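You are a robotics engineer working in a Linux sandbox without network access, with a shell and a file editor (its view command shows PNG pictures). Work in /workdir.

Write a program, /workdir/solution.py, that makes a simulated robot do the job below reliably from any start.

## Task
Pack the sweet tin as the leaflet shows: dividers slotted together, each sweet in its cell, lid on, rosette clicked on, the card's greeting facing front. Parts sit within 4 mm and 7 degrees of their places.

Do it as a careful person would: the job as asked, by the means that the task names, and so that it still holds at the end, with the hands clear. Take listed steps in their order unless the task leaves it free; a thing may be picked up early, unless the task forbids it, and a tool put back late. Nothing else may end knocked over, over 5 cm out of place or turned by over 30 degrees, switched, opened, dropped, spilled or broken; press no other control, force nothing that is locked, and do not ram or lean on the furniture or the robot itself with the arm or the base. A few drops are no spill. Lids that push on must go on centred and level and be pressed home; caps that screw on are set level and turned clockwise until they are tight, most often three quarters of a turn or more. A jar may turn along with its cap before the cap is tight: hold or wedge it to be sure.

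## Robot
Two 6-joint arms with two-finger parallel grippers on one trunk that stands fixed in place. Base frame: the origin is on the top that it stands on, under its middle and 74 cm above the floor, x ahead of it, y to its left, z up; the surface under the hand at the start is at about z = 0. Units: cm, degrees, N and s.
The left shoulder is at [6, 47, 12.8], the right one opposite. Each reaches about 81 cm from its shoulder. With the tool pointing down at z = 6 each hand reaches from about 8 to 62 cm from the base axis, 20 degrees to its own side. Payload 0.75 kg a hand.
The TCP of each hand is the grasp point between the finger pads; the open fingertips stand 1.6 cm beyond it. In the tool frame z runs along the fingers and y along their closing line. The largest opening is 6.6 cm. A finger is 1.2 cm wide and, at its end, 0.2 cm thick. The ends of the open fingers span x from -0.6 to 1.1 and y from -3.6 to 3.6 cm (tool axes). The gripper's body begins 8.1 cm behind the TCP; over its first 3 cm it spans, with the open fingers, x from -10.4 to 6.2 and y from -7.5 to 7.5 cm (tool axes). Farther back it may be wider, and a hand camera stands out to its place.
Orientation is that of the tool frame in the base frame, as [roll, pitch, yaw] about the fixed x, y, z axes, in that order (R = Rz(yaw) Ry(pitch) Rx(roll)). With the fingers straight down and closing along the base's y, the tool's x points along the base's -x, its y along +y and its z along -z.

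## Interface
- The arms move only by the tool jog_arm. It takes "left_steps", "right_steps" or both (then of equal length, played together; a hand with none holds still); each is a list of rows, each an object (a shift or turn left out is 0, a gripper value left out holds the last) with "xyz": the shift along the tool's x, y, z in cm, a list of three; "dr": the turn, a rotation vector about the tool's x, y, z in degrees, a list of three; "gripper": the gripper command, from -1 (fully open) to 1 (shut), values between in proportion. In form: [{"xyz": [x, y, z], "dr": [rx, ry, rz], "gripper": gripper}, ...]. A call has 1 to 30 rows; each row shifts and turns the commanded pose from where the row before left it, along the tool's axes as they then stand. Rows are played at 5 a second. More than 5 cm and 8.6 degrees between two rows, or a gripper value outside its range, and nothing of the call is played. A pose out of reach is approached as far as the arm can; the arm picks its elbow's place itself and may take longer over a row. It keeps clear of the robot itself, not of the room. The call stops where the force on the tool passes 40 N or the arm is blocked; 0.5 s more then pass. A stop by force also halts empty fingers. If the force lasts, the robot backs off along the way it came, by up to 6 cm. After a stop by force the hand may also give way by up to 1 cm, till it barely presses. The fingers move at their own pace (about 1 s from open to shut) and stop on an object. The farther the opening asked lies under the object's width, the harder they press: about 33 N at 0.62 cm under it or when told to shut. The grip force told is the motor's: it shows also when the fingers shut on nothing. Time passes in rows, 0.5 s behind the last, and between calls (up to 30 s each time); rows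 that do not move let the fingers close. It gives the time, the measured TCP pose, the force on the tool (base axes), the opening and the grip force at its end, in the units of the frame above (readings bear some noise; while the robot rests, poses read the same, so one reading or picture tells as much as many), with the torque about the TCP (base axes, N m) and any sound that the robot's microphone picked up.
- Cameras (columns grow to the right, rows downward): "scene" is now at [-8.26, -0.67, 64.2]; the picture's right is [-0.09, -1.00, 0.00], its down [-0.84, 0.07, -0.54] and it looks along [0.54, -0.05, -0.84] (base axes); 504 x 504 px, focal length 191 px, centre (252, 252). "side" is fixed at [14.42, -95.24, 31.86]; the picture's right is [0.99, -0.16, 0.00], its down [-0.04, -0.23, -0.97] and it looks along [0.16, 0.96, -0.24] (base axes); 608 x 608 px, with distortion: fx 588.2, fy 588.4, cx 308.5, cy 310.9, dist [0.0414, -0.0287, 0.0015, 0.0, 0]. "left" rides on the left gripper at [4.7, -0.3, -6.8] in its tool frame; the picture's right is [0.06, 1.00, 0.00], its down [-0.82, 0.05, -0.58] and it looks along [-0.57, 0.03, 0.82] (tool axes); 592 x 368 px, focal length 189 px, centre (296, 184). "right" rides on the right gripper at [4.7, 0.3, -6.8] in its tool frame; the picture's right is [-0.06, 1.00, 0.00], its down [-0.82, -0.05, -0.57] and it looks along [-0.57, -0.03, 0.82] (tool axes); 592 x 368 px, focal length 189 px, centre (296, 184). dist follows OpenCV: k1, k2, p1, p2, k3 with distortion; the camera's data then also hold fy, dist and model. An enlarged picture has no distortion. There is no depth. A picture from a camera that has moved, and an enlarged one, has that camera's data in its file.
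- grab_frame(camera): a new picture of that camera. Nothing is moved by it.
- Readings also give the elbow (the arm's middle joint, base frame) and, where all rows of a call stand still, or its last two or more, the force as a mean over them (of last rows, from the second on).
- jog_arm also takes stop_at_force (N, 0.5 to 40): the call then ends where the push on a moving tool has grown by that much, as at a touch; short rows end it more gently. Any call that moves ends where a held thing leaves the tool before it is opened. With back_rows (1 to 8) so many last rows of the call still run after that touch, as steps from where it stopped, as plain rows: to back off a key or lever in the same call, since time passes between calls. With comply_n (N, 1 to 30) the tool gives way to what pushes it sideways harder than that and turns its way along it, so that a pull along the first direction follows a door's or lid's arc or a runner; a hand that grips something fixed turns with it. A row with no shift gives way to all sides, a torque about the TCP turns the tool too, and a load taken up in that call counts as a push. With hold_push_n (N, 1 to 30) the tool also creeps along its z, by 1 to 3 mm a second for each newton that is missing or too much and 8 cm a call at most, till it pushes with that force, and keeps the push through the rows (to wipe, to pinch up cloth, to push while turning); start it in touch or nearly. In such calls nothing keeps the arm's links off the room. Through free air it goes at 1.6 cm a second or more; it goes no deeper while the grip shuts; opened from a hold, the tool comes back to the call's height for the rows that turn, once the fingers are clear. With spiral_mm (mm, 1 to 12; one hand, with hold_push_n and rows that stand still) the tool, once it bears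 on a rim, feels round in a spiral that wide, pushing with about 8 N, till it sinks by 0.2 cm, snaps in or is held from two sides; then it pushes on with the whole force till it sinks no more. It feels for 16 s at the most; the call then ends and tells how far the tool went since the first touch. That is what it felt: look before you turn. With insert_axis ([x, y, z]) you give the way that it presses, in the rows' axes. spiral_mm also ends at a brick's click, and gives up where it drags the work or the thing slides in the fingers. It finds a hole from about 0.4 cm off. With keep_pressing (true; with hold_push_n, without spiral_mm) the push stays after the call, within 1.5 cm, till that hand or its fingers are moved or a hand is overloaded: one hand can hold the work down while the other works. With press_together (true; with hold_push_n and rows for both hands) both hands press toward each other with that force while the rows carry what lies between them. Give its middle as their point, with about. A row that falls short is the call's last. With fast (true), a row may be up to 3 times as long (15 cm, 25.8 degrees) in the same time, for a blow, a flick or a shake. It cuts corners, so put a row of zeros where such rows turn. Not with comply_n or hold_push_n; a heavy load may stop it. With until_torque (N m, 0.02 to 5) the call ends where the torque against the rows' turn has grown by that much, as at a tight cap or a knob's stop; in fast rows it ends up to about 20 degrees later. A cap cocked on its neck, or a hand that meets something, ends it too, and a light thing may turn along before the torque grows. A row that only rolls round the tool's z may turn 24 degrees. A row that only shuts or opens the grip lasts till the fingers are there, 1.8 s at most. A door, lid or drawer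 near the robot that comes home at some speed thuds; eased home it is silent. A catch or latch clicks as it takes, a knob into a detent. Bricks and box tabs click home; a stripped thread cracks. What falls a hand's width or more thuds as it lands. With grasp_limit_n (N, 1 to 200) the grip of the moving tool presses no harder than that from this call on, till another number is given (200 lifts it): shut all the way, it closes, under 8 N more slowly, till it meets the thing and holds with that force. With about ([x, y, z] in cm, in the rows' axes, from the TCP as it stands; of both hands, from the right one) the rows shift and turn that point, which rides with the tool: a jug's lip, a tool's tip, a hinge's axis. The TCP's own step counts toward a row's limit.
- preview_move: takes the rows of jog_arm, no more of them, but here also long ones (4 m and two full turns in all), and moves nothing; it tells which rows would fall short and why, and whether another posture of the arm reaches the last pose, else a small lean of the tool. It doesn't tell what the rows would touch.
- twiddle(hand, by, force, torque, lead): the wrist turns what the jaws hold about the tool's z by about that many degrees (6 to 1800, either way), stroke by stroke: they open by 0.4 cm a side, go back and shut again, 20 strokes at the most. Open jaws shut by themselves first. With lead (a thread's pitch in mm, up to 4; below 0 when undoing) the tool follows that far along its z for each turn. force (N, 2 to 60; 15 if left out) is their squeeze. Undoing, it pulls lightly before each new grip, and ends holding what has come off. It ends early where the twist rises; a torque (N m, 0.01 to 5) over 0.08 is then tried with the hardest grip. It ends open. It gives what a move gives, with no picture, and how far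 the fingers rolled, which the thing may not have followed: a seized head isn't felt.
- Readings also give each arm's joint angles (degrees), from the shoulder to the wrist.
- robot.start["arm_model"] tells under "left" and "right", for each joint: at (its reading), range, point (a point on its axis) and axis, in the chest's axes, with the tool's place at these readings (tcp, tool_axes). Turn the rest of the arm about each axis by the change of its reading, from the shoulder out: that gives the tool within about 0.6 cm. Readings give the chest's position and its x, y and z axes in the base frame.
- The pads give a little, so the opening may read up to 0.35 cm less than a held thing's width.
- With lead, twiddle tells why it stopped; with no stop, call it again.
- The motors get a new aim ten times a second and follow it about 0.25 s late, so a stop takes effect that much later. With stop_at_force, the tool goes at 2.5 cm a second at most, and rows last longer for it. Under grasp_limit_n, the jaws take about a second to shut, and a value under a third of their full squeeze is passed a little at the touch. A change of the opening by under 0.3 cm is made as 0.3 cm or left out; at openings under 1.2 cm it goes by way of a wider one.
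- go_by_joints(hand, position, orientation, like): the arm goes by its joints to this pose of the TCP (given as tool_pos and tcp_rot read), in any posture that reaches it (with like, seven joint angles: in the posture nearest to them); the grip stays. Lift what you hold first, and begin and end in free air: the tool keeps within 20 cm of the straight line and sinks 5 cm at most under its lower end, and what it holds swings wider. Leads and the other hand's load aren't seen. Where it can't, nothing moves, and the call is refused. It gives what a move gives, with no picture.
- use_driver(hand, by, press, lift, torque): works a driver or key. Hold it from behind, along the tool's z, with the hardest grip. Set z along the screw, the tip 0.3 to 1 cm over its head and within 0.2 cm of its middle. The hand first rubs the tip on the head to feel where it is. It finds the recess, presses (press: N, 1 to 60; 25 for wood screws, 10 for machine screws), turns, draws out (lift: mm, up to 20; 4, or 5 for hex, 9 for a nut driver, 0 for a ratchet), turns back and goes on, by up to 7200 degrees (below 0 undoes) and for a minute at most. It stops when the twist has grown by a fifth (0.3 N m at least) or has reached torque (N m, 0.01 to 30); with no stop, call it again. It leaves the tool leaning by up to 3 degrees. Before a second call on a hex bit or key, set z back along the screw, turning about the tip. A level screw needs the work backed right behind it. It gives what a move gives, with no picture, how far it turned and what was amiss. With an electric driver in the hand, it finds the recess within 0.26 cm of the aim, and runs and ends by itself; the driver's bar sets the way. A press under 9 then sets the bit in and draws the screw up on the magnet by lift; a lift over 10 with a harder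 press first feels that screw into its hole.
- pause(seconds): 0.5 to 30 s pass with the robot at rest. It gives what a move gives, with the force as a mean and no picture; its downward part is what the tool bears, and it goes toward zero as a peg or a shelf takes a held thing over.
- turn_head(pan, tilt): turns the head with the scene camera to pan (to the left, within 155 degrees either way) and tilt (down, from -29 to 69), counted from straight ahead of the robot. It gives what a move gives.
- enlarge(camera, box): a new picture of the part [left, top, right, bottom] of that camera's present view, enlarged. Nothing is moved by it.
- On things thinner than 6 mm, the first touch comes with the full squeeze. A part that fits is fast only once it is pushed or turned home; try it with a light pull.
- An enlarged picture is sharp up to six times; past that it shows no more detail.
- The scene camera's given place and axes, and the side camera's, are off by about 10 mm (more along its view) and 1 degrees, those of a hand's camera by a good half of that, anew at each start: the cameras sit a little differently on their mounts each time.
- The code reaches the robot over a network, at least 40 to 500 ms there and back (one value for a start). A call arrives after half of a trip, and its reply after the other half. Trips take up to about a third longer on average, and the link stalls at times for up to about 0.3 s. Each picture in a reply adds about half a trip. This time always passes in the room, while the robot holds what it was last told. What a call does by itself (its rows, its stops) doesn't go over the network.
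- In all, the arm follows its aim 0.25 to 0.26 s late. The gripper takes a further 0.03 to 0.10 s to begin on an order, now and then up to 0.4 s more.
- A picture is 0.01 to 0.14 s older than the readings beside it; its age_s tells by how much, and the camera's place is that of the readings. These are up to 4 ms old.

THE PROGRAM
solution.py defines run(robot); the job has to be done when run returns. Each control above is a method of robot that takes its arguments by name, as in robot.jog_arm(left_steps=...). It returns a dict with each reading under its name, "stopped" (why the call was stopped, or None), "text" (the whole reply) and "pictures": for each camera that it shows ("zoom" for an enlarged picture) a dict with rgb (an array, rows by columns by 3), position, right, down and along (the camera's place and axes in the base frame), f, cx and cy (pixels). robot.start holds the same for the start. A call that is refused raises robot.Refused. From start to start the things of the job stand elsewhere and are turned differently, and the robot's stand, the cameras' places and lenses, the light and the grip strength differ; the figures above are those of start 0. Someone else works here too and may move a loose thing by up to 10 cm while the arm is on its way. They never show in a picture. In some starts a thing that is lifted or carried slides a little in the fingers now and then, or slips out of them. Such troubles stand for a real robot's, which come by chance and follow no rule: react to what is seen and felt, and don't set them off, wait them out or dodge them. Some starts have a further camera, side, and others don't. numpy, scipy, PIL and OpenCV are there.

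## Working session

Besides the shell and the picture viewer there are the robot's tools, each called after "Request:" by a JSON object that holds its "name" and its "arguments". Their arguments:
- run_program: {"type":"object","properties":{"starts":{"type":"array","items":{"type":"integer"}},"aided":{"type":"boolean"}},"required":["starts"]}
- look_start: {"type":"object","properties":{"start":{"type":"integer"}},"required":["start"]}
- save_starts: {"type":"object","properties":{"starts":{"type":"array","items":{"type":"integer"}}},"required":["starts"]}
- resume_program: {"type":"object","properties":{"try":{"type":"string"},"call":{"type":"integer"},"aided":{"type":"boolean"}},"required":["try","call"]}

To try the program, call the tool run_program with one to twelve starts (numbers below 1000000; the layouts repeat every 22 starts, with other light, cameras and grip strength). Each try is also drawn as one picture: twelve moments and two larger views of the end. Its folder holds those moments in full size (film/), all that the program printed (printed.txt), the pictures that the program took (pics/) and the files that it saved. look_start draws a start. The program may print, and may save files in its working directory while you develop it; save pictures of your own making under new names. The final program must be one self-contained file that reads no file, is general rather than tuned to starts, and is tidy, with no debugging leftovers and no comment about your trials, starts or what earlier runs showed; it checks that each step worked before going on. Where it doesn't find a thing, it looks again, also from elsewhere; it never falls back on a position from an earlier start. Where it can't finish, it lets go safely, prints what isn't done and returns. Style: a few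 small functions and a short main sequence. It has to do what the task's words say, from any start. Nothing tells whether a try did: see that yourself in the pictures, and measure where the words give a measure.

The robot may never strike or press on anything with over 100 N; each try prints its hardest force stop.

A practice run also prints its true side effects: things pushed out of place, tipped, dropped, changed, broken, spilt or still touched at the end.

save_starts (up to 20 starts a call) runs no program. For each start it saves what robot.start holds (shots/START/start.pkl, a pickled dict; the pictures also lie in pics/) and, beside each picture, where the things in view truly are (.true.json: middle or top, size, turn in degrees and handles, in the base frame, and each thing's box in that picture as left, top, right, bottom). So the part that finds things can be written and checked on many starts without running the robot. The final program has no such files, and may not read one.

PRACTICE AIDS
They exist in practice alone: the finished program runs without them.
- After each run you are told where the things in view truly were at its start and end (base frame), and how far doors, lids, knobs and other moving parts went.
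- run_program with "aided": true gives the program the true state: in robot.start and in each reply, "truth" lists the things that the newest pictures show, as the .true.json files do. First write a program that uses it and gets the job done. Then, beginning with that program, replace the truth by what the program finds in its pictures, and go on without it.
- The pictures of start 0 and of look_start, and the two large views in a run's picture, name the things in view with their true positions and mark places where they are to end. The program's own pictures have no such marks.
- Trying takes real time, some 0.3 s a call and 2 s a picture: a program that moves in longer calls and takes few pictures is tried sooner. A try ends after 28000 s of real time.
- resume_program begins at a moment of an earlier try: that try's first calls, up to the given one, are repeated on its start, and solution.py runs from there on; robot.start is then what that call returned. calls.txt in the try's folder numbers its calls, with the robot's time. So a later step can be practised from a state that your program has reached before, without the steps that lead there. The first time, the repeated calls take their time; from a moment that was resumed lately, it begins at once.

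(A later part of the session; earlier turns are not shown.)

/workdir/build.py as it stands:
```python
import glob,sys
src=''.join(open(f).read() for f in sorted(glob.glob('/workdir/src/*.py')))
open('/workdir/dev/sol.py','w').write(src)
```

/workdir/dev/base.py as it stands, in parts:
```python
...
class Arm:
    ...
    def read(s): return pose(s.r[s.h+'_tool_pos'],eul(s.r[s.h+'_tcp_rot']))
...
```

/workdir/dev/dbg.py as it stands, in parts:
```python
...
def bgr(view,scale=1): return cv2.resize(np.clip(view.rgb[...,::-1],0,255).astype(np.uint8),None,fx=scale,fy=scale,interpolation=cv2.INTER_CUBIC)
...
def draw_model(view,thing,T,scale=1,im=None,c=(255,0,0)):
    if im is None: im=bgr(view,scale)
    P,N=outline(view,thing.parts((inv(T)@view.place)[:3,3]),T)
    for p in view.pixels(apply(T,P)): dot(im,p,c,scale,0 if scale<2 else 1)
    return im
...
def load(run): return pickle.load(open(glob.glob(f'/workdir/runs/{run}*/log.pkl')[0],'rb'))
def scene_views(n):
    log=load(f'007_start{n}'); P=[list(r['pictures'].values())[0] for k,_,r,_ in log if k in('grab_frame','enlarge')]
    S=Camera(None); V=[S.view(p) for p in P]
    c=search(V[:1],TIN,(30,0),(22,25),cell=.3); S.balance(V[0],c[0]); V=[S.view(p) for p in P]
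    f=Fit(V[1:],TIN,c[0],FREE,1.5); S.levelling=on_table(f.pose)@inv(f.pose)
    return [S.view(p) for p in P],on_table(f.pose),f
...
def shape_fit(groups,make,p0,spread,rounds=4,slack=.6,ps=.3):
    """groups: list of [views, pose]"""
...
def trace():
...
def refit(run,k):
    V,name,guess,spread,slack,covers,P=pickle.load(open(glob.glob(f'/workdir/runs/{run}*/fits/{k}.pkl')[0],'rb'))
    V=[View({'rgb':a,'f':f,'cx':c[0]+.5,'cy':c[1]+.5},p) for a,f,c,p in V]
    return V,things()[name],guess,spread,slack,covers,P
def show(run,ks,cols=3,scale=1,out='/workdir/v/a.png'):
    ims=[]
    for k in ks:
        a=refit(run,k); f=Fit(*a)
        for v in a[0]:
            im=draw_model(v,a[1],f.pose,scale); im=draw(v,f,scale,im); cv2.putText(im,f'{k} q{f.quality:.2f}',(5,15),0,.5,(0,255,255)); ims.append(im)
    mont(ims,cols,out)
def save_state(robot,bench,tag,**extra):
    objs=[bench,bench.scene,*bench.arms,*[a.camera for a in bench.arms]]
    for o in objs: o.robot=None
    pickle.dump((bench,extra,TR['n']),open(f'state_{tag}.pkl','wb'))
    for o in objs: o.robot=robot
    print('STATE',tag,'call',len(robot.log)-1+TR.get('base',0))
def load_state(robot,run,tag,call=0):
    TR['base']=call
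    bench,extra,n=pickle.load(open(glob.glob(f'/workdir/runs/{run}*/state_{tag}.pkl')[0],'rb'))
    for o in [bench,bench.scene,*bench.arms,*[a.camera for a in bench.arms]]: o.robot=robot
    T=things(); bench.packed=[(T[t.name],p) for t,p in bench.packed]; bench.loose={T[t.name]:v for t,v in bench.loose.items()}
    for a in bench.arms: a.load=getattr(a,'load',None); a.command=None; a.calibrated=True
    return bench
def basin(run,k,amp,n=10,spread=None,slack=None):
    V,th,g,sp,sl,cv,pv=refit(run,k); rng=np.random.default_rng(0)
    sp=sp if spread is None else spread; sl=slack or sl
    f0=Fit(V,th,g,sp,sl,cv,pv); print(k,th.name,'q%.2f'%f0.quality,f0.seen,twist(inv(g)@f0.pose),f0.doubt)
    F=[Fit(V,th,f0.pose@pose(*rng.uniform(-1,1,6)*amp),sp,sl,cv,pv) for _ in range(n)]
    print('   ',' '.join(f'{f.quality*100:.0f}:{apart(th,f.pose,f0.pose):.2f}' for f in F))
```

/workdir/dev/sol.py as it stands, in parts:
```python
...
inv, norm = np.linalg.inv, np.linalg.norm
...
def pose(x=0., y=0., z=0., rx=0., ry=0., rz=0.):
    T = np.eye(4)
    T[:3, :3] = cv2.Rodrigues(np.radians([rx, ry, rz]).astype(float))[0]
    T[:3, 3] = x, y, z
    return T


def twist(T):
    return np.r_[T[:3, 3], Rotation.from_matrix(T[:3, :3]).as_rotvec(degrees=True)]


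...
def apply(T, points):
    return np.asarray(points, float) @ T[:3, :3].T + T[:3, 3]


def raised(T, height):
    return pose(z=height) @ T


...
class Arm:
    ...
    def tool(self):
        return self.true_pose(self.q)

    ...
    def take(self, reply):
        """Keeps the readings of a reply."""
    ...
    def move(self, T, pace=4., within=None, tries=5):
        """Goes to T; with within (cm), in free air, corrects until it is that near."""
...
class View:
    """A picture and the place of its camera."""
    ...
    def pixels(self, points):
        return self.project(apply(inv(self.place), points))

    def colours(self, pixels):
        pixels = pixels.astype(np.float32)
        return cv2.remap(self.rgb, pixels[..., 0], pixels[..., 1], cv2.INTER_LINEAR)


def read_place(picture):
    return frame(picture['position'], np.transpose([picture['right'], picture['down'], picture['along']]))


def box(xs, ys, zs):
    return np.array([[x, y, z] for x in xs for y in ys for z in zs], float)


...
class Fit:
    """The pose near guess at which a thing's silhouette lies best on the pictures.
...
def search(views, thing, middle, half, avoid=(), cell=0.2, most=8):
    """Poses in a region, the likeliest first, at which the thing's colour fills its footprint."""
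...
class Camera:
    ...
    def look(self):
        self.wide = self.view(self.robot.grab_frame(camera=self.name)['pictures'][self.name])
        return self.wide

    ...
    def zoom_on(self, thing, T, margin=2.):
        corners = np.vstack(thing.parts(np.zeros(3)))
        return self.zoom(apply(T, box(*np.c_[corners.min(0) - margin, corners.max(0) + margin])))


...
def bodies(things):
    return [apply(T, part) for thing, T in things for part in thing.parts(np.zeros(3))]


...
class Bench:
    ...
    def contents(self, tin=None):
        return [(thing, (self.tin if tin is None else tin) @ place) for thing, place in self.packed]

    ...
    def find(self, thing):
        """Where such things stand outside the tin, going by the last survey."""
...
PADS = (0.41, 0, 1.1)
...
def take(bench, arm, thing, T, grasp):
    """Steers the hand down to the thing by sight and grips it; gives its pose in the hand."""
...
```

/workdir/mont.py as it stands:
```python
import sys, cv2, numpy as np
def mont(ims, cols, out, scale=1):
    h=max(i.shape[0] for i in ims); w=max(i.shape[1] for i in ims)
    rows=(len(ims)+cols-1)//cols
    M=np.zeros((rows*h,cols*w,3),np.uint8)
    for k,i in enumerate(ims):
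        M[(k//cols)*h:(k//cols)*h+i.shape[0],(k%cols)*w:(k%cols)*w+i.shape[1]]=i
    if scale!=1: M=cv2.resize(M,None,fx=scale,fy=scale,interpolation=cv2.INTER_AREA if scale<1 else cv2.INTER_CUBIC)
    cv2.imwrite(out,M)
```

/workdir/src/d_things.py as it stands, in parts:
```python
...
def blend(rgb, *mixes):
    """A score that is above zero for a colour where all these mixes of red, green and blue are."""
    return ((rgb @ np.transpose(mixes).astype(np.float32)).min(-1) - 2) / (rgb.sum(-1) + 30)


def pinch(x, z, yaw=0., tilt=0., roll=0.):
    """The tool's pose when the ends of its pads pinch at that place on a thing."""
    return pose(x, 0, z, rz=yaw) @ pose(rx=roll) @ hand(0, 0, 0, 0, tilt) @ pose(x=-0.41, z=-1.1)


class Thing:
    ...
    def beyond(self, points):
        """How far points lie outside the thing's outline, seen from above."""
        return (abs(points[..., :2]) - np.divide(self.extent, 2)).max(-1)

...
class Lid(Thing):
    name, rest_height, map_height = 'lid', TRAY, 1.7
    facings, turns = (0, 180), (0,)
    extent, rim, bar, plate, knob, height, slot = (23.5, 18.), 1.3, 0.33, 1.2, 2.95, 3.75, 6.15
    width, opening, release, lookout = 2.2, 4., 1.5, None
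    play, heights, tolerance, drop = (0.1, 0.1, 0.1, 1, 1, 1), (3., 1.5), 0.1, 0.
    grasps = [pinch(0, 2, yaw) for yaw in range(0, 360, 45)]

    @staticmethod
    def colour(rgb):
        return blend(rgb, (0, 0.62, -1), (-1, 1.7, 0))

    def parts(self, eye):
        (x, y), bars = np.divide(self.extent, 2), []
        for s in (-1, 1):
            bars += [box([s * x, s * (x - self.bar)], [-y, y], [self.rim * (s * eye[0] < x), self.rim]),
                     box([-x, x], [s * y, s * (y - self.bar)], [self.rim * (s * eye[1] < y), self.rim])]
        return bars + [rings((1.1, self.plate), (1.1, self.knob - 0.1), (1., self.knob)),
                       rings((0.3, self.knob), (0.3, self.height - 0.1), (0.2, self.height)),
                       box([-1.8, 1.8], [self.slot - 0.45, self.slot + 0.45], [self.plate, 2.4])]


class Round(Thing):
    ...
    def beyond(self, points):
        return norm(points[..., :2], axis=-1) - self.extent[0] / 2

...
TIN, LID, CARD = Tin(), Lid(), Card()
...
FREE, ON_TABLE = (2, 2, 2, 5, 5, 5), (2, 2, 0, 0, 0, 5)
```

Request:
{"name": "resume_program", "arguments": {"try": "023_start1", "call": 631}}

```text
start 1: the program crashed; ended at 1268 s after 162 calls; force stops 0; side effects: sw lid is still touched; picture: runs/024_start1/film.png
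truly, at the start (base frame, cm): sweet tin middle [36.3, -5.4, 2.3], turned -90.0 degrees; long divider middle [42.8, 25.5, 1.6], turned -90.0 degrees; long divider middle [46.3, 25.5, 1.6], turned -90.0 degrees; short divider middle [20.3, -28.0, 1.6], turned -90.0 degrees; short divider middle [23.7, -28.0, 1.6], turned -90.0 degrees; short divider middle [27.1, -28.0, 1.6], turned -90.0 degrees; carrot barfi middle [14.6, 28.6, 1.7], turned 41.0 degrees; pista peda middle [9.3, 18.5, 1.7], turned 176.0 degrees; coconut laddoo middle [21.8, 15.0, 2.1], turned 98.0 degrees; carrot barfi middle [22.9, 36.4, 2.1], turned -42.0 degrees; besan laddoo middle [22.4, 26.5, 2.1], turned 116.0 degrees; carrot barfi middle [35.8, 36.0, 2.1], turned 51.0 degrees; besan laddoo middle [28.8, 29.0, 2.1], turned 145.0 degrees; pista peda middle [6.3, 32.1, 1.7], turned -78.0 degrees; coconut laddoo middle [28.8, 15.0, 2.1], turned 4.0 degrees; besan laddoo middle [35.8, 29.0, 2.1], turned 98.0 degrees
truly, at the end (base frame, cm): sweet tin middle [20.6, -2.2, 2.3], turned -91.0 degrees; long divider middle [23.3, -2.3, 1.8], turned -91.0 degrees; long divider middle [17.8, -2.2, 1.8], turned -91.0 degrees; short divider middle [20.7, 3.2, 1.8], turned 179.0 degrees; short divider middle [20.6, -2.3, 1.8], turned 179.0 degrees; short divider middle [20.4, -7.7, 1.8], turned 178.0 degrees; carrot barfi middle [20.6, 0.6, 2.3], turned 58.0 degrees; pista peda middle [26.1, 0.5, 2.3], turned -126.0 degrees; coconut laddoo middle [15.2, 6.3, 2.3], turned 112.0 degrees; carrot barfi middle [26.3, 6.0, 2.3], turned -148.0 degrees; besan laddoo middle [20.3, -5.1, 2.3], turned 115.0 degrees; carrot barfi middle [25.9, -10.7, 2.3], turned -161.0 degrees; besan laddoo middle [15.1,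 0.7, 2.3], turned 159.0 degrees; pista peda middle [15.0, -4.9, 2.3], turned -19.0 degrees; coconut laddoo middle [15.0, -10.4, 2.3], turned 108.0 degrees; besan laddoo middle [20.8, 6.1, 2.3], turned 67.0 degrees

  #31 coconut laddoo q0.65 n148 d [-0.14  0.08  0.01 -0.   -0.   -0.  ]
inspect coconut laddoo [-0.14  0.08  0.01 -0.   -0.   -0.  ]
plan coconut laddoo left 0.79 [ 28.38  15.75   0.24   0.     0.   -60.  ] [14.53 -9.76  0.6   0.    0.   43.82] 19.99999999999999
  #32 coconut laddoo q0.93 n182 d [ 0.09 -0.06  0.2  -0.    0.   -0.  ]
  #33 coconut laddoo q0.95 n178 d [ 0.05 -0.   -0.    0.   -0.   -0.  ]
  #34 coconut laddoo q0.90 n143 d [ 0.01  0.    0.09 -0.    0.    0.  ]
took coconut laddoo 3.51 [-0.01 -0.03  0.14  0.03  0.24 -0.07]
  #35 tin q0.90 n110 d [ 0.01  0.02  0.11 -0.1   0.44 -0.15]
  #36 coconut laddoo q0.74 n208 d [-0.02 -0.02  0.01  0.    0.    0.  ]
stage 0 miss [ 0.05 -0.03  0.26 -0.26  0.1  -0.05] held [  0.46   0.01  -3.39   0.02 -20.24  -0.07]
  #37 tin q0.80 n121 d [ 0.04 -0.    0.13  0.26  0.17  0.31]
  #38 coconut laddoo q0.73 n225 d [ 0. -0.  0.  0.  0.  0.]
stage 1 miss [ 0.05  0.09  0.01  0.42  0.04 -0.32] held [  0.46   0.01  -3.39   0.02 -20.24  -0.07]
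  #39 tin q0.94 n109 d [-0.06 -0.03  0.19 -0.66  0.57 -0.24]
  #40 coconut laddoo q0.60 n202 d [-0.02 -0.14 -0.02  0.   -0.    0.  ]
inspect coconut laddoo [-0.02 -0.14 -0.02  0.   -0.    0.  ]
STATE filled call 775
lid [ 39.14 -32.84   0.28  -0.     0.   -89.44]
  #41 lid q0.92 n425 d [ 0.44 -0.44  0.14 -0.   -0.    0.42]
  #42 lid q0.87 n455 d [ 0.43 -0.39  0.08 -0.   -0.    0.09]
  #43 lid q0.89 n427 d [ 0.42 -0.38  0.12 -0.   -0.    0.  ]
  #44 lid q0.95 n419 d [ 0.46 -0.39  0.11 -0.   -0.    0.03]
  #45 lid q0.92 n451 d [-0.05  0.01 -0.01 -0.   -0.    0.02]
  #46 lid q0.65 n391 d [-0.08 -0.   -0.01 -0.   -0.   -0.23]
took lid 2.07 [-0.01 -0.04 -0.06  0.03 -0.07 -0.16]
[-0.2, -0.7, -4.9]
  #47 lid q0.57 n397 d [-0.16  0.25 -0.2  -0.   -0.    0.07]
Traceback (most recent call last):
  File "solution.py", line 6, in run
    try: exp.main(robot)
         ~~~~~~~~^^^^^^^
  File "/workdir/dev/exp.py", line 28, in main
    arm.move(raised(arm.tool,2),.7); print(arm.reply['right_ft_force']); sight(arm,LID,arm.tool@held)
                                                                         ~~~~~^^^^^^^^^^^^^^^^^^^^^^^
  File "/workdir/dev/sol.py", line 851, in sight
    raise Trouble('the %s is not where it was' % thing.name)
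sol.Trouble: the lid is not where it was
```

```bash
cd /workdir
cat > /tmp/a.py <<'E'
import sys; sys.path.insert(0,'/workdir/dev')
from dbg import *
show('024',[41,42,43,46,47,40],3)
E
python /tmp/a.py; grep -E 'inspect|coconut laddoo q' runs/024_start1/printed.txt | cut -c1-70 | head -24
```

```text
inspect carrot barfi [-0.1   0.03 -0.1  -0.   -0.    0.  ]
  #12 coconut laddoo q0.96 n166 d [ 0.13 -0.15  0.12 -0.    0.   -0.  
  #13 coconut laddoo q0.93 n181 d [-0.01  0.01  0.03  0.   -0.    0.  
  #14 coconut laddoo q0.85 n182 d [ 0.   -0.02  0.06  0.   -0.    0.  
  #16 coconut laddoo q0.78 n140 d [-0.11 -0.08  0.1   0.   -0.   -0.  
  #18 coconut laddoo q0.86 n147 d [-0.05  0.    0.05  0.   -0.   -0.  
  #20 coconut laddoo q0.85 n165 d [ 0.19 -0.04  0.09  0.    0.   -0.  
inspect coconut laddoo [ 0.19 -0.04  0.09  0.    0.   -0.  ]
  #21 coconut laddoo q0.88 n217 d [ 0.12  0.11  0.08 -0.   -0.    0.  
  #22 coconut laddoo q0.95 n219 d [ 0.02 -0.04 -0.   -0.    0.    0.  
  #23 coconut laddoo q0.91 n151 d [ 0.02 -0.01  0.02 -0.    0.    0.  
  #25 coconut laddoo q0.75 n199 d [ 0.03 -0.03  0.03 -0.    0.    0.  
  #27 coconut laddoo q0.93 n234 d [-0.    0.01 -0.    0.   -0.    0.  
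  #29 coconut laddoo q0.67 n181 d [ 0.01 -0.01 -0.03 -0.    0.    0.  
  #31 coconut laddoo q0.65 n148 d [-0.14  0.08  0.01 -0.   -0.   -0.  
inspect coconut laddoo [-0.14  0.08  0.01 -0.   -0.   -0.  ]
  #32 coconut laddoo q0.93 n182 d [ 0.09 -0.06  0.2  -0.    0.   -0.  
  #33 coconut laddoo q0.95 n178 d [ 0.05 -0.   -0.    0.   -0.   -0.  
  #34 coconut laddoo q0.90 n143 d [ 0.01  0.    0.09 -0.    0.    0.  
  #36 coconut laddoo q0.74 n208 d [-0.02 -0.02  0.01  0.    0.    0.  
  #38 coconut laddoo q0.73 n225 d [ 0. -0.  0.  0.  0.  0.]
  #40 coconut laddoo q0.60 n202 d [-0.02 -0.14 -0.02  0.   -0.    0.  
inspect coconut laddoo [-0.02 -0.14 -0.02  0.   -0.    0.  ]
```

View /workdir/v/a.png

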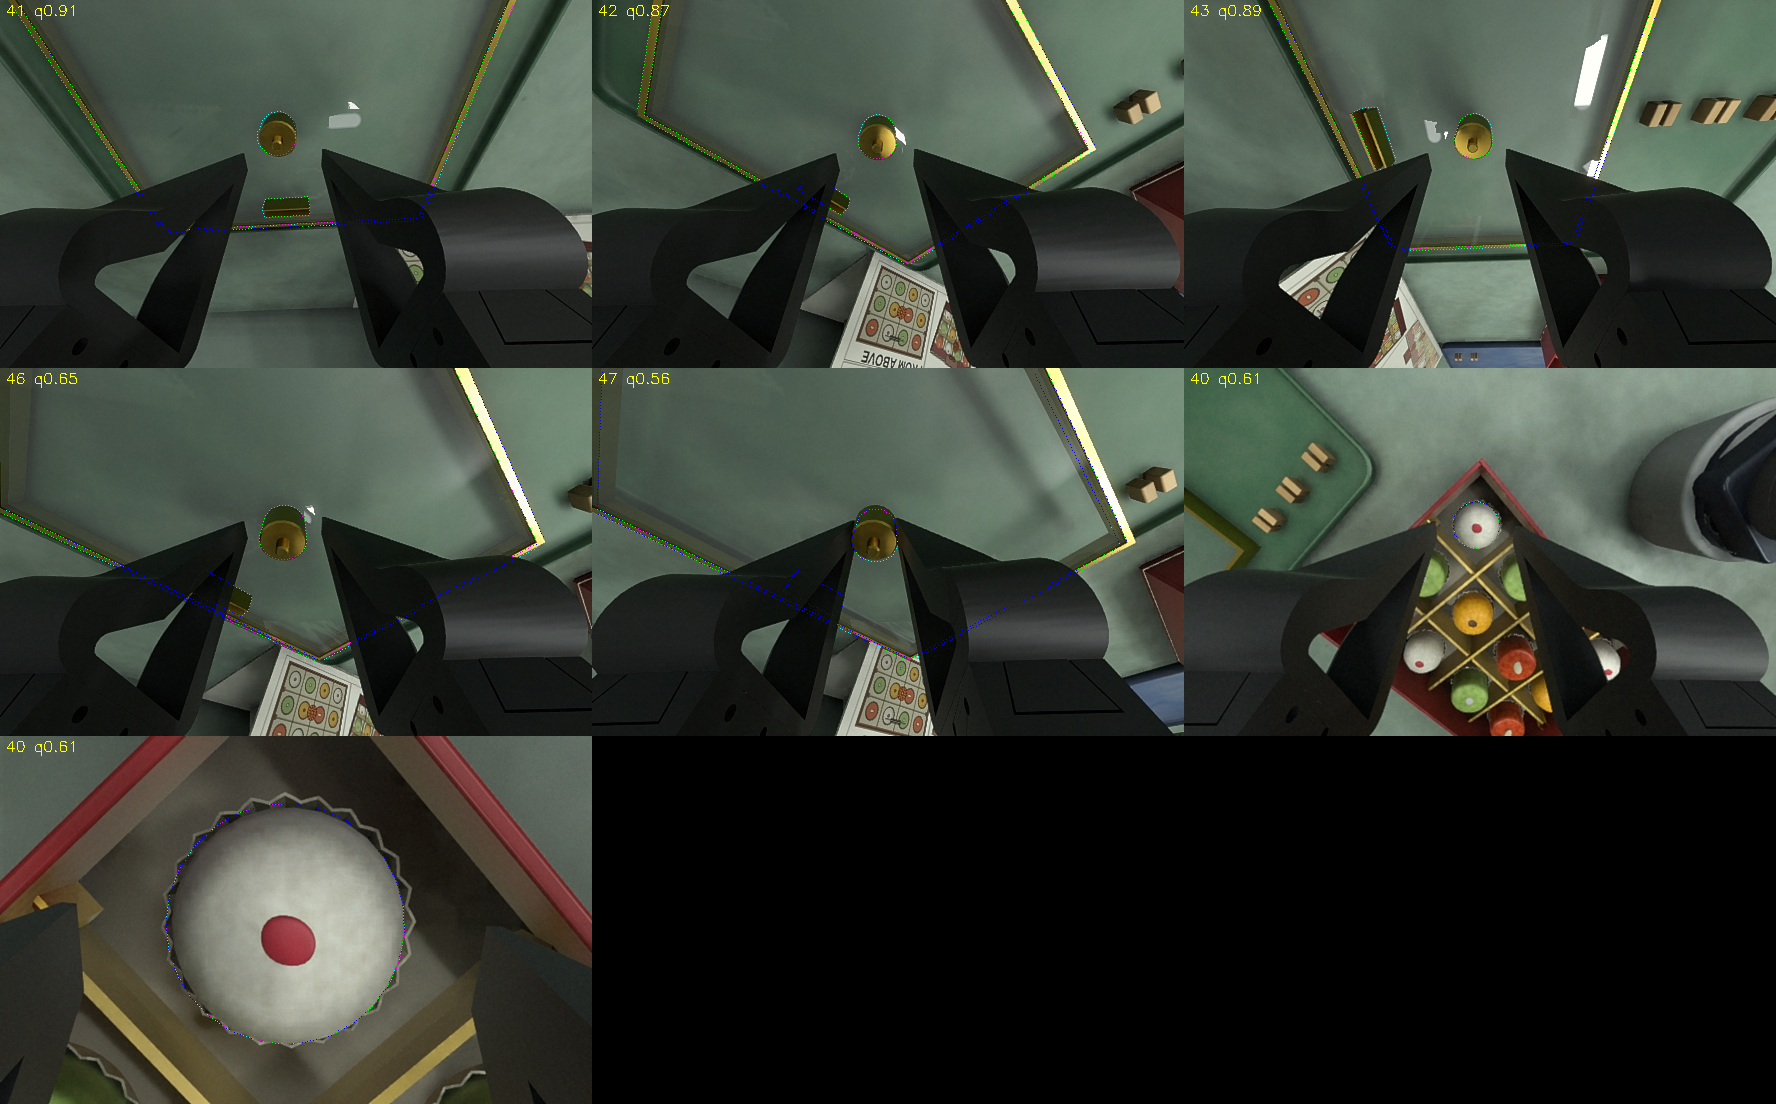

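```bash
cd /workdir && cat > /tmp/a.py <<'E'
import sys; sys.path.insert(0,'/workdir/dev')
from dbg import *
ims=[]
for k,boxes in ((41,[(0,0),(440,40),(220,160)]),(47,[(0,90),(440,110),(230,220)])):
    a=refit('024',k); f=Fit(*a); v=a[0][0]
    im=draw_model(v,a[1],f.pose,4)
    for x,y in boxes: ims.append(im[4*y:4*y+400,4*x:4*x+560])
mont(ims,3,'/workdir/v/a.png')
E
python /tmp/a.py
```

```text
(no output)
```

View /workdir/v/a.png

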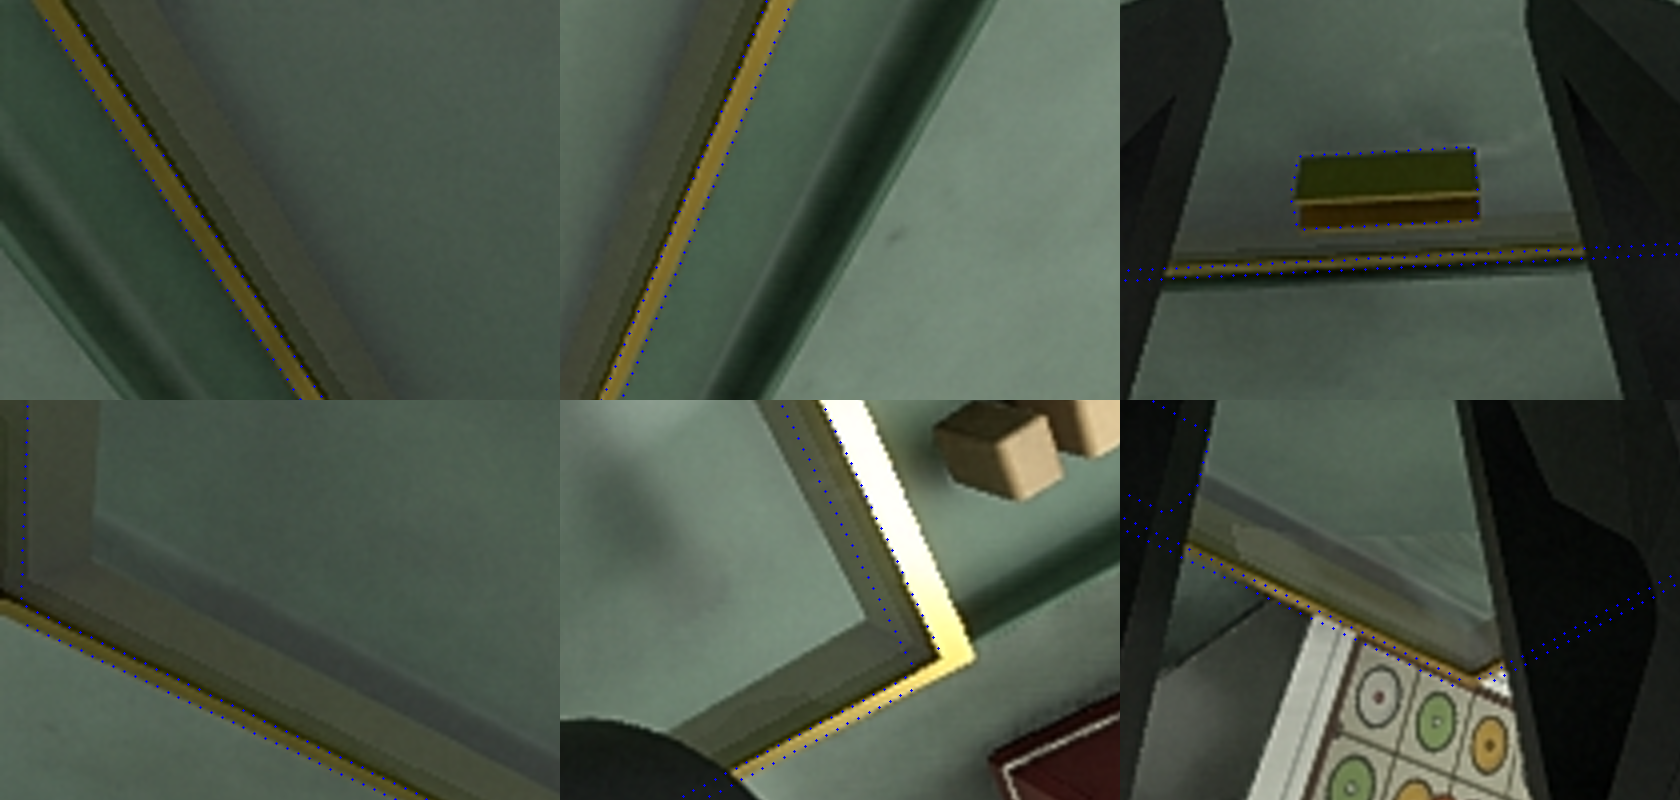

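```bash
cd /workdir && cat > /tmp/a.py <<'E'
import sys; sys.path.insert(0,'/workdir/dev')
from dbg import *
ims=[]
for n in range(22):
    fs=glob.glob(f'/workdir/shots/{n}/start.pkl')
    if not fs: continue
    s=pickle.load(open(fs[0],'rb')); p=s['pictures']['scene']; v=View(p,read_place(p))
    P=box(np.arange(12,26,.5),np.arange(-6,6,.5),[0]); c=np.median(v.colours(v.pixels(P[None]))[0],0)
    print(n,c,(c/c[1]).round(2),end=' | ')
    px=v.pixels(np.array([[28,0,0.]]))[0].astype(int)
    im=bgr(v)[max(0,px[1]-80):px[1]+80,max(0,px[0]-160):px[0]+160].copy(); cv2.putText(im,str(n),(3,14),0,.5,(0,255,255)); ims.append(im)
mont(ims,5,'/workdir/v/a.png')
E
python /tmp/a.py
```

```text
0 [143.42 158.88 144.46] [0.9  1.   0.91] | 1 [139.28 160.9  144.88] [0.87 1.   0.9 ] | 2 [148.18 159.02 143.38] [0.93 1.   0.9 ] | 3 [116.36 128.07 114.86] [0.91 1.   0.9 ] | 4 [134.59 150.43 133.32] [0.89 1.   0.89] | 5 [132.46 147.66 135.68] [0.9  1.   0.92] | 6 [137.66 159.66 153.33] [0.86 1.   0.96] | 7 [110.75 119.61 106.6 ] [0.93 1.   0.89] | 8 [130.07 155.14 148.34] [0.84 1.   0.96] | 9 [137.52 154.21 142.  ] [0.89 1.   0.92] | 10 [118.18 136.58 129.65] [0.87 1.   0.95] | 11 [144.81 168.66 158.34] [0.86 1.   0.94] | 12 [128.61 147.25 134.6 ] [0.87 1.   0.91] | 13 [124.34 141.03 128.73] [0.88 1.   0.91] | 14 [122.93 139.95 130.75] [0.88 1.   0.93] | 15 [138.3  155.93 141.  ] [0.89 1.   0.9 ] | 16 [138.72 158.15 146.49] [0.88 1.   0.93] | 17 [125.08 142.1  129.82] [0.88 1.   0.91] | 18 [138.31 155.91 139.93] [0.89 1.   0.9 ] | 19 [134.93 158.83 150.76] [0.85 1.   0.95] | 20 [120.51 138.35 126.97] [0.87 1.   0.92] | 21 [151.11 173.01 160.87] [0.87 1.   0.93] | 
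```

View /workdir/v/a.png

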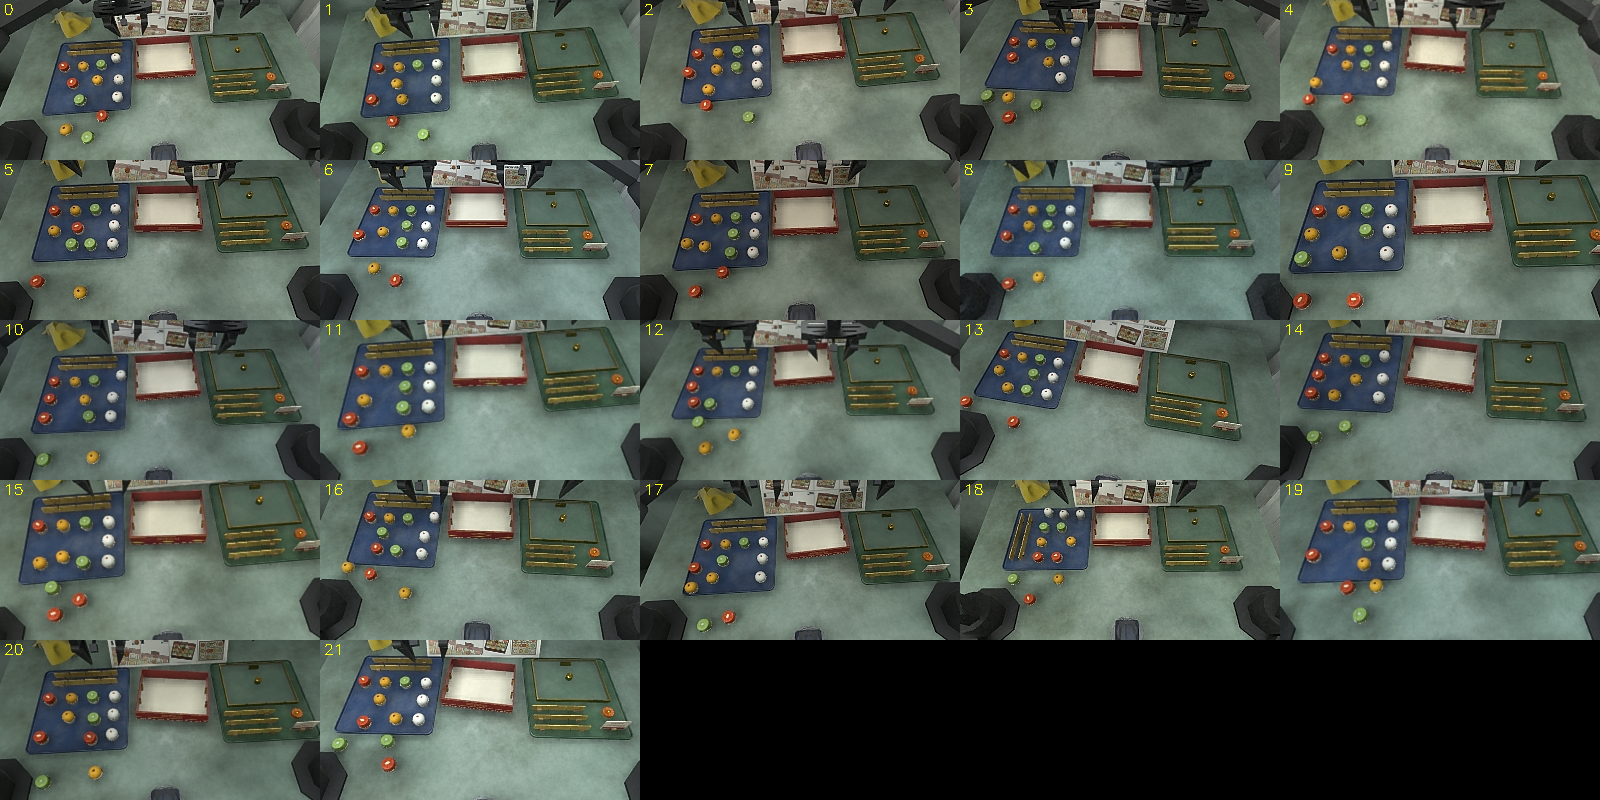

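```bash
cd /workdir && python - <<'E'
p='/workdir/src/d_things.py'; s=open(p).read()
s=s.replace('''        return blend(rgb, (0, 0.62, -1), (-1, 1.7, 0))
''','''        glint = (rgb[..., :2].min(-1) - 220) / 300
        return np.maximum(blend(rgb, (0.36, 0.34, -1), (-1, 1.7, 0)), glint)

    def shows(self, points, eye):
        return abs(self.beyond(points) + 0.7) > 0.6
''')
open(p,'w').write(s)
E
python build.py; cat > /tmp/a.py <<'E'
import sys; sys.path.insert(0,'/workdir/dev')
from dbg import *
for k in (41,42,43,44,45,46,47): basin('024',k,np.array([.5,.5,.2,0,0,2]),6)
basin('024',47,np.array([.2,.2,.2,1,1,1]),6,LID.play,.8)
G=[]
for k in (41,42,43,44,45,46):
    a=refit('024',k); G.append([a[0],Fit(*a).pose])
def make(x,y,rim,knob,r,slot):
    L=Lid(); L.extent=(x,y); L.rim=rim; L.knob=knob; L.slot=slot; return L
V=[g[0][0] for g in G]
shape_fit([[V,G[3][1]]],make,(23.5,18,1.3,2.95,1.1,6.15),(1,1,1,1,1,1),slack=.3)
shape_fit(G,make,(23.5,18,1.3,2.95,1.1,6.15),(.1,.1,.05,.2,.2,.3),slack=.3)
E
python /tmp/a.py
```

```text
41 lid q0.93 247 [ 0.43 -0.4   0.13 -0.   -0.    0.56] [0.01 0.01 0.01 0.   0.   0.11]
    93:0.00 93:0.00 93:0.00 93:0.00 93:0.00 93:0.00
42 lid q0.73 256 [ 0.41 -0.29  0.17  0.   -0.    0.76] [0.01 0.01 0.01 0.   0.   0.06]
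    100:0.30 74:0.00 100:0.30 100:0.30 77:0.06 100:0.30
43 lid q0.94 253 [ 0.4  -0.37  0.11 -0.   -0.   -0.12] [0.01 0.01 0.01 0.   0.   0.1 ]
    94:0.00 95:0.00 94:0.00 94:0.00 94:0.00 95:0.00
44 lid q0.99 216 [ 0.45 -0.39  0.1  -0.   -0.    0.  ] [0.01 0.01 0.01 0.   0.   0.06]
    99:0.00 99:0.00 99:0.00 99:0.00 99:0.00 99:0.00
45 lid q0.97 245 [-0.06  0.01 -0.02 -0.   -0.   -0.03] [0.01 0.01 0.01 0.   0.   0.05]
    98:0.00 97:0.00 98:0.00 98:0.00 98:0.00 98:0.00
46 lid q0.89 228 [-0.09 -0.   -0.   -0.    0.   -0.32] [0.01 0.   0.01 0.   0.   0.07]
    89:0.00 89:0.00 88:0.00 89:0.00 89:0.00 89:0.00
47 lid q0.89 196 [ 0.02  0.02 -0.05 -0.   -0.    0.16] [0.01 0.   0.01 0.   0.   0.06]
    89:0.00 89:0.00 89:0.00 89:0.00 89:0.00 89:0.00
47 lid q0.88 193 [ 0.03  0.05 -0.05 -0.71 -0.45  0.29] [0.01 0.01 0.01 0.13 0.09 0.07]
    88:0.01 88:0.00 89:0.00 88:0.01 88:0.00 88:0.00
shape [23.665, 18.116, 1.304, 3.027, 1.1, 6.244] 1427 0.99 0.39
shape [23.401, 17.955, 1.365, 2.987, 1.1, 6.201] 1431 0.99 0.39
```

```bash
cd /workdir && sed -i 's/(23.5, 18.), 1.3, 0.33, 1.2, 2.95, 3.75, 6.15/(23.45, 17.95), 1.33, 0.33, 1.2, 3., 3.8, 6.2/' src/d_things.py && cat > dev/exp.py <<'E'
from dbg import *
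def main(robot):
    trace()
    b=load_state(robot,'024_start1','filled',775)
    for a in b.arms: a.take(robot.jog_arm(left_steps=[{}]))
    arm=b.arms[1]; T=b.find(LID)[0]; print('lid',twist(T))
    g=pinch(0,2,135)
    held=take(b,arm,LID,T,g)
    arm.move(raised(arm.tool,2),.7); print(arm.reply['right_ft_force'])
    f=Fit([arm.camera.look()],LID,arm.tool@held,LID.play,.8,(),apply(inv(held),PADS)); held=inv(arm.tool)@f.pose
    arm.move(raised(arm.tool,4),1.)
    for h in (4,2.5,1.5):
        arm.move(b.tin@pose(z=3.57+h)@inv(held),2.,.1)
        v=[arm.camera.look()]
        Fit(v,LID,arm.tool@held,LID.play,.8,(),apply(inv(held),PADS))
        Fit(v,TIN,b.tin,(0.3, 0.3, 0.1, 0.3, 0.3, 0.7),1.,bodies(b.contents()+[(LID,arm.tool@held)]))
    b.scene.look(); v=[b.scene.zoom_on(LID,arm.tool@held)]
    Fit(v,LID,arm.tool@held,FREE,.8)
    save_state(robot,b,'hover',held=held)
E
python build.py
```

```text
(no output)
```

Request:
{"name": "resume_program", "arguments": {"try": "024_start1", "call": 775}}

```text
start 1: the program crashed; ended at 1257 s after 13 calls; force stops 0; side effects: sw lid is still touched; picture: runs/025_start1/film.png
truly, at the start (base frame, cm): sweet tin middle [36.3, -5.4, 2.3], turned -90.0 degrees; long divider middle [42.8, 25.5, 1.6], turned -90.0 degrees; long divider middle [46.3, 25.5, 1.6], turned -90.0 degrees; short divider middle [20.3, -28.0, 1.6], turned -90.0 degrees; short divider middle [23.7, -28.0, 1.6], turned -90.0 degrees; short divider middle [27.1, -28.0, 1.6], turned -90.0 degrees; carrot barfi middle [14.6, 28.6, 1.7], turned 41.0 degrees; pista peda middle [9.3, 18.5, 1.7], turned 176.0 degrees; coconut laddoo middle [21.8, 15.0, 2.1], turned 98.0 degrees; carrot barfi middle [22.9, 36.4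, 2.1], turned -42.0 degrees; besan laddoo middle [22.4, 26.5, 2.1], turned 116.0 degrees; carrot barfi middle [35.8, 36.0, 2.1], turned 51.0 degrees; besan laddoo middle [28.8, 29.0, 2.1], turned 145.0 degrees; pista peda middle [6.3, 32.1, 1.7], turned -78.0 degrees; coconut laddoo middle [28.8, 15.0, 2.1], turned 4.0 degrees; besan laddoo middle [35.8, 29.0, 2.1], turned 98.0 degrees
truly, at the end (base frame, cm): sweet tin middle [20.6, -2.2, 2.3], turned -91.0 degrees; long divider middle [23.3, -2.3, 1.8], turned -91.0 degrees; long divider middle [17.8, -2.2, 1.8], turned -91.0 degrees; short divider middle [20.7, 3.2, 1.8], turned 179.0 degrees; short divider middle [20.6, -2.3, 1.8], turned 179.0 degrees; short divider middle [20.4, -7.7, 1.8], turned 178.0 degrees; carrot barfi middle [20.6, 0.6, 2.3], turned 58.0 degrees; pista peda middle [26.1, 0.5, 2.3], turned -126.0 degrees; coconut laddoo middle [15.2, 6.3, 2.3], turned 112.0 degrees; carrot barfi middle [26.3, 6.0, 2.3], turned -148.0 degrees; besan laddoo middle [20.3, -5.1, 2.3], turned 115.0 degrees; carrot barfi middle [25.9, -10.7, 2.3], turned -161.0 degrees; besan laddoo middle [15.1, 0.7, 2.3], turned 159.0 degrees; pista peda middle [15.0, -4.9, 2.3], turned -19.0 degrees; coconut laddoo middle [15.0, -10.4, 2.3], turned 108.0 degrees; besan laddoo middle [20.8, 6.1, 2.3], turned 67.0 degrees
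lid [ 39.1  -32.81   0.3   -0.     0.   -89.46]
  #1 lid q0.97 n238 d [ 0.49 -0.35  0.1  -0.   -0.    0.04]
  #2 lid q0.99 n245 d [-0.04 -0.   -0.06 -0.   -0.   -0.01]
  #3 lid q0.87 n230 d [-0.1   0.01  0.05 -0.    0.   -0.29]
took lid 2.07 [-0.   -0.1   0.09  0.13 -0.07 -0.06]
Traceback (most recent call last):
  File "solution.py", line 6, in run
    try: exp.main(robot)
         ~~~~~~~~^^^^^^^
  File "/workdir/dev/exp.py", line 9, in main
    arm.move(raised(arm.tool,2),.7); print(arm.reply['right_ft_force'])
    ~~~~~~~~^^^^^^^^^^^^^^^^^^^^^^^
  File "/workdir/dev/sol.py", line 235, in move
    ways = self.play(self.route(goal, pace))
  File "/workdir/dev/sol.py", line 211, in play
    self.jog(rows[first:first + 30])
    ~~~~~~~~^^^^^^^^^^^^^^^^^^^^^^^^
  File "/workdir/dev/sol.py", line 181, in jog
    raise Trouble('the %s arm fell short: %s' % (self.side, self.reply['stopped'] or 'out of reach'))
sol.Trouble: the right arm fell short: stopped in row 7 (right hand): the held thing left the tool; the commanded pose is now the measured one
```

```bash
cd /workdir && cat > /tmp/a.py <<'E'
import sys; sys.path.insert(0,'/workdir/dev')
from dbg import *
for run in ('025','022'):
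    log=load(run)
    for k,a,r,_ in log[-3:]:
        if k=='jog_arm':
            s='left' if 'left_steps' in a else 'right'
            print(k,[(np.round(x.get('xyz',0),2).tolist(),x.get('gripper')) for x in a[s+'_steps']],{x:y for x,y in a.items() if 'steps' not in x})
            print('\n'.join(l for l in r['text'].split('\n') if not l.startswith(('left' if s=='right' else 'right','chest','head'))))
E
python /tmp/a.py
```

```text
jog_arm [(0, 1.0), (0, None)] {'grasp_limit_n': 200}
time: 1254.9
right_tool_pos: [39.36, -32.96, 3.56]
right_tcp_rot: [179.8, 3.1, -135.8]
right_ft_force: [5.3, 2.0, 1.4]
right_mean force: [4.55, 1.59, 0.41]
right_moment: [0.0, 0.39, 0.0]
right_grip_width: 2.07
right_finger_force: 27.4
right_joint angles: [22.1, 10.0, 0.0, 116.4, 1.7, 50.8, -23.2]
right_elbow: [16.3, -42.8, 41.3]
right joints allow a turn about the tool's z of: [200.0, -150.0]
jog_arm [([-0.45, -0.15, -1.17], None), ([-0.03, 0.01, -0.59], None), ([-0.03, 0.01, -0.59], None), ([-0.02, 0.01, -0.4], None), ([-0.0, 0.0, -0.0], None), ([0.0, -0.0, 0.0], None), ([0.0, 0.0, -0.0], None), ([0.35, 0.12, 0.8], None)] {}
time: 1256.9
right_tool_pos: [39.35, -32.99, 5.48]
right_tcp_rot: [179.8, 3.1, -135.8]
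right_ft_force: [1.1, 0.3, -1.4]
right_moment: [0.13, -0.18, -0.02]
right_grip_width: 0.55
right_finger_force: 27.3
right_joint angles: [22.1, 7.9, 0.0, 115.0, 1.7, 54.4, -23.2]
right_elbow: [15.29, -43.21, 41.69]
right joints allow a turn about the tool's z of: [190.0, -150.0]
stopped in row 7 (right hand): the held thing left the tool; the commanded pose is now the measured one
jog_arm [(0, 1.0), (0, None)] {'grasp_limit_n': 2.5}
time: 717.5
left_tool_pos: [36.21, 28.59, 4.42]
left_tcp_rot: [176.5, 1.8, 148.8]
left_ft_force: [-0.7, 1.5, -0.3]
left_mean force: [0.36, -0.28, -0.65]
left_moment: [-0.23, -0.13, 0.0]
left_grip_width: 3.22
left_finger_force: 3.5
left_joint angles: [33.4, 8.3, 0.0, 116.8, -4.4, 53.3, 4.7]
left_elbow: [14.61, 41.39, 41.6]
left joints allow a turn about the tool's z of: [180.0, -170.0]
jog_arm [([-0.47, 0.05, -1.38], None), ([-0.02, 0.05, -0.6], None), ([-0.02, 0.05, -0.6], None), ([-0.01, 0.04, -0.41], None), ([-0.0, -0.0, 0.0], None), ([0.0, -0.0, 0.0], None), ([0.0, 0.0, 0.0], None), ([0.38, -0.05, 0.9], None)] {}
time: 719.9
left_tool_pos: [36.31, 28.54, 6.27]
left_tcp_rot: [176.4, 2.2, 148.7]
left_ft_force: [1.2, 0.0, 1.7]
left_moment: [0.02, 0.06, -0.02]
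left_grip_width: 0.89
left_finger_force: 0.1
left_joint angles: [33.4, 6.3, 0.0, 115.4, -4.4, 56.3, 4.5]
left_elbow: [13.7, 41.92, 41.98]
left joints allow a turn about the tool's z of: [180.0, -170.0]
stopped in row 4 (left hand): the held thing left the tool; the commanded pose is now the measured one
```

View /workdir/runs/025_start1/film.png

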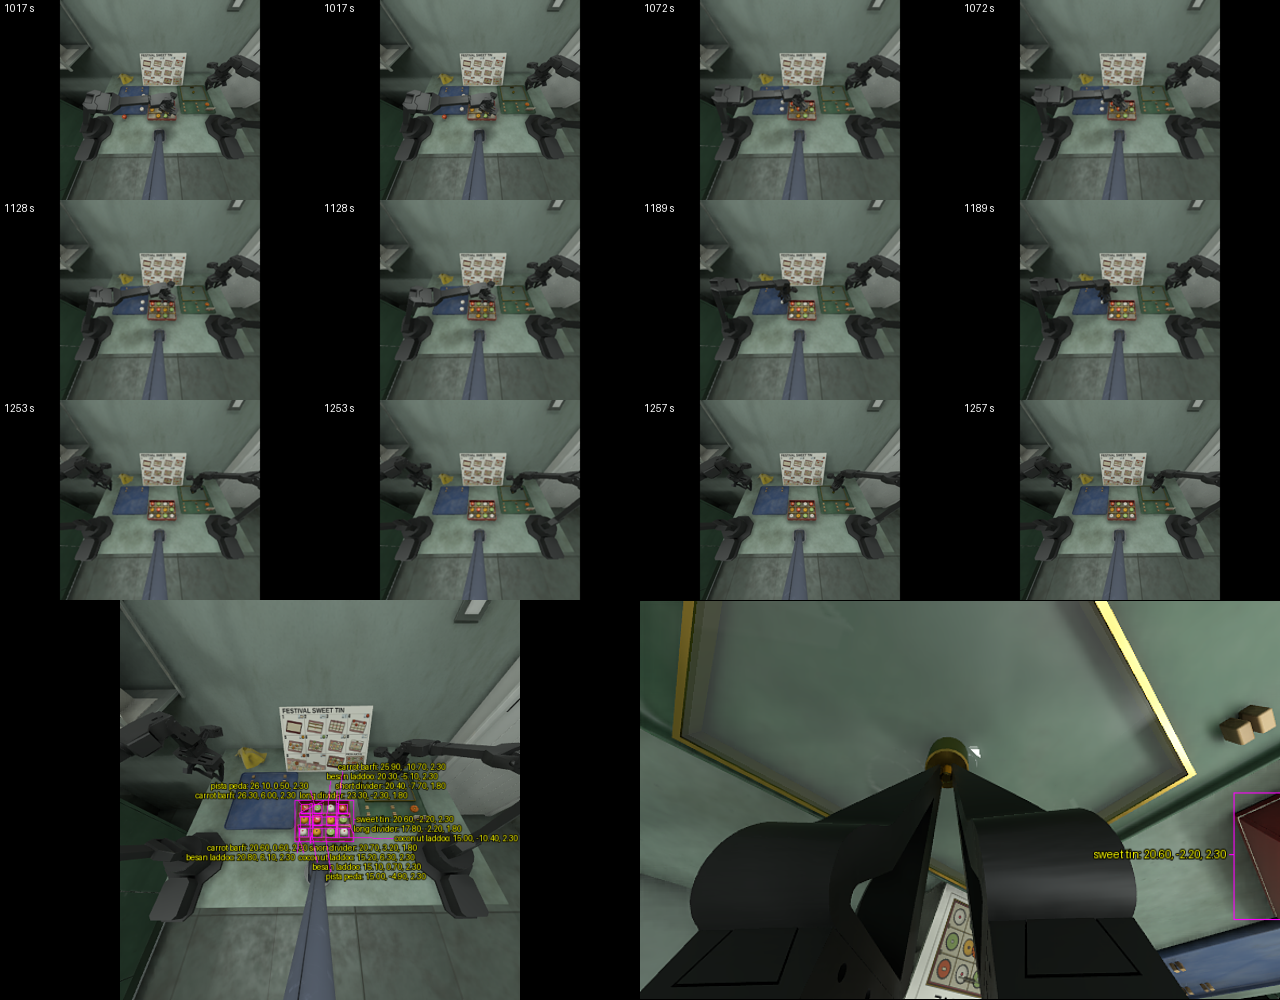

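```bash
cd /workdir
grep -B1 inspect runs/019_start1/printed.txt | grep '#' ; cat > /tmp/a.py <<'E'
import sys; sys.path.insert(0,'/workdir/dev')
from dbg import *
import re
L=open('/workdir/runs/019_start1/printed.txt').read().split('\n')
ks=[int(re.search(r'#(\d+)',L[i-1]).group(1)) for i,l in enumerate(L) if l.startswith('inspect')]
show('019',ks,3)
E
python /tmp/a.py
```

```text
  #33 long divider q0.88 n173 d [-0.03  0.02  0.05 -0.   -0.05  0.01]
  #46 long divider q0.92 n169 d [-0.   -0.04  0.08  0.    0.38  0.16]
  #59 short divider q0.90 n99 d [ 0.13 -0.16  0.14 -0.    0.13  0.05]
  #72 short divider q0.85 n100 d [ 0.12 -0.26  0.15 -0.    0.25  0.41]
  #85 short divider q0.80 n85 d [-0.85  0.8  -1.82  0.    1.03  0.47]
```

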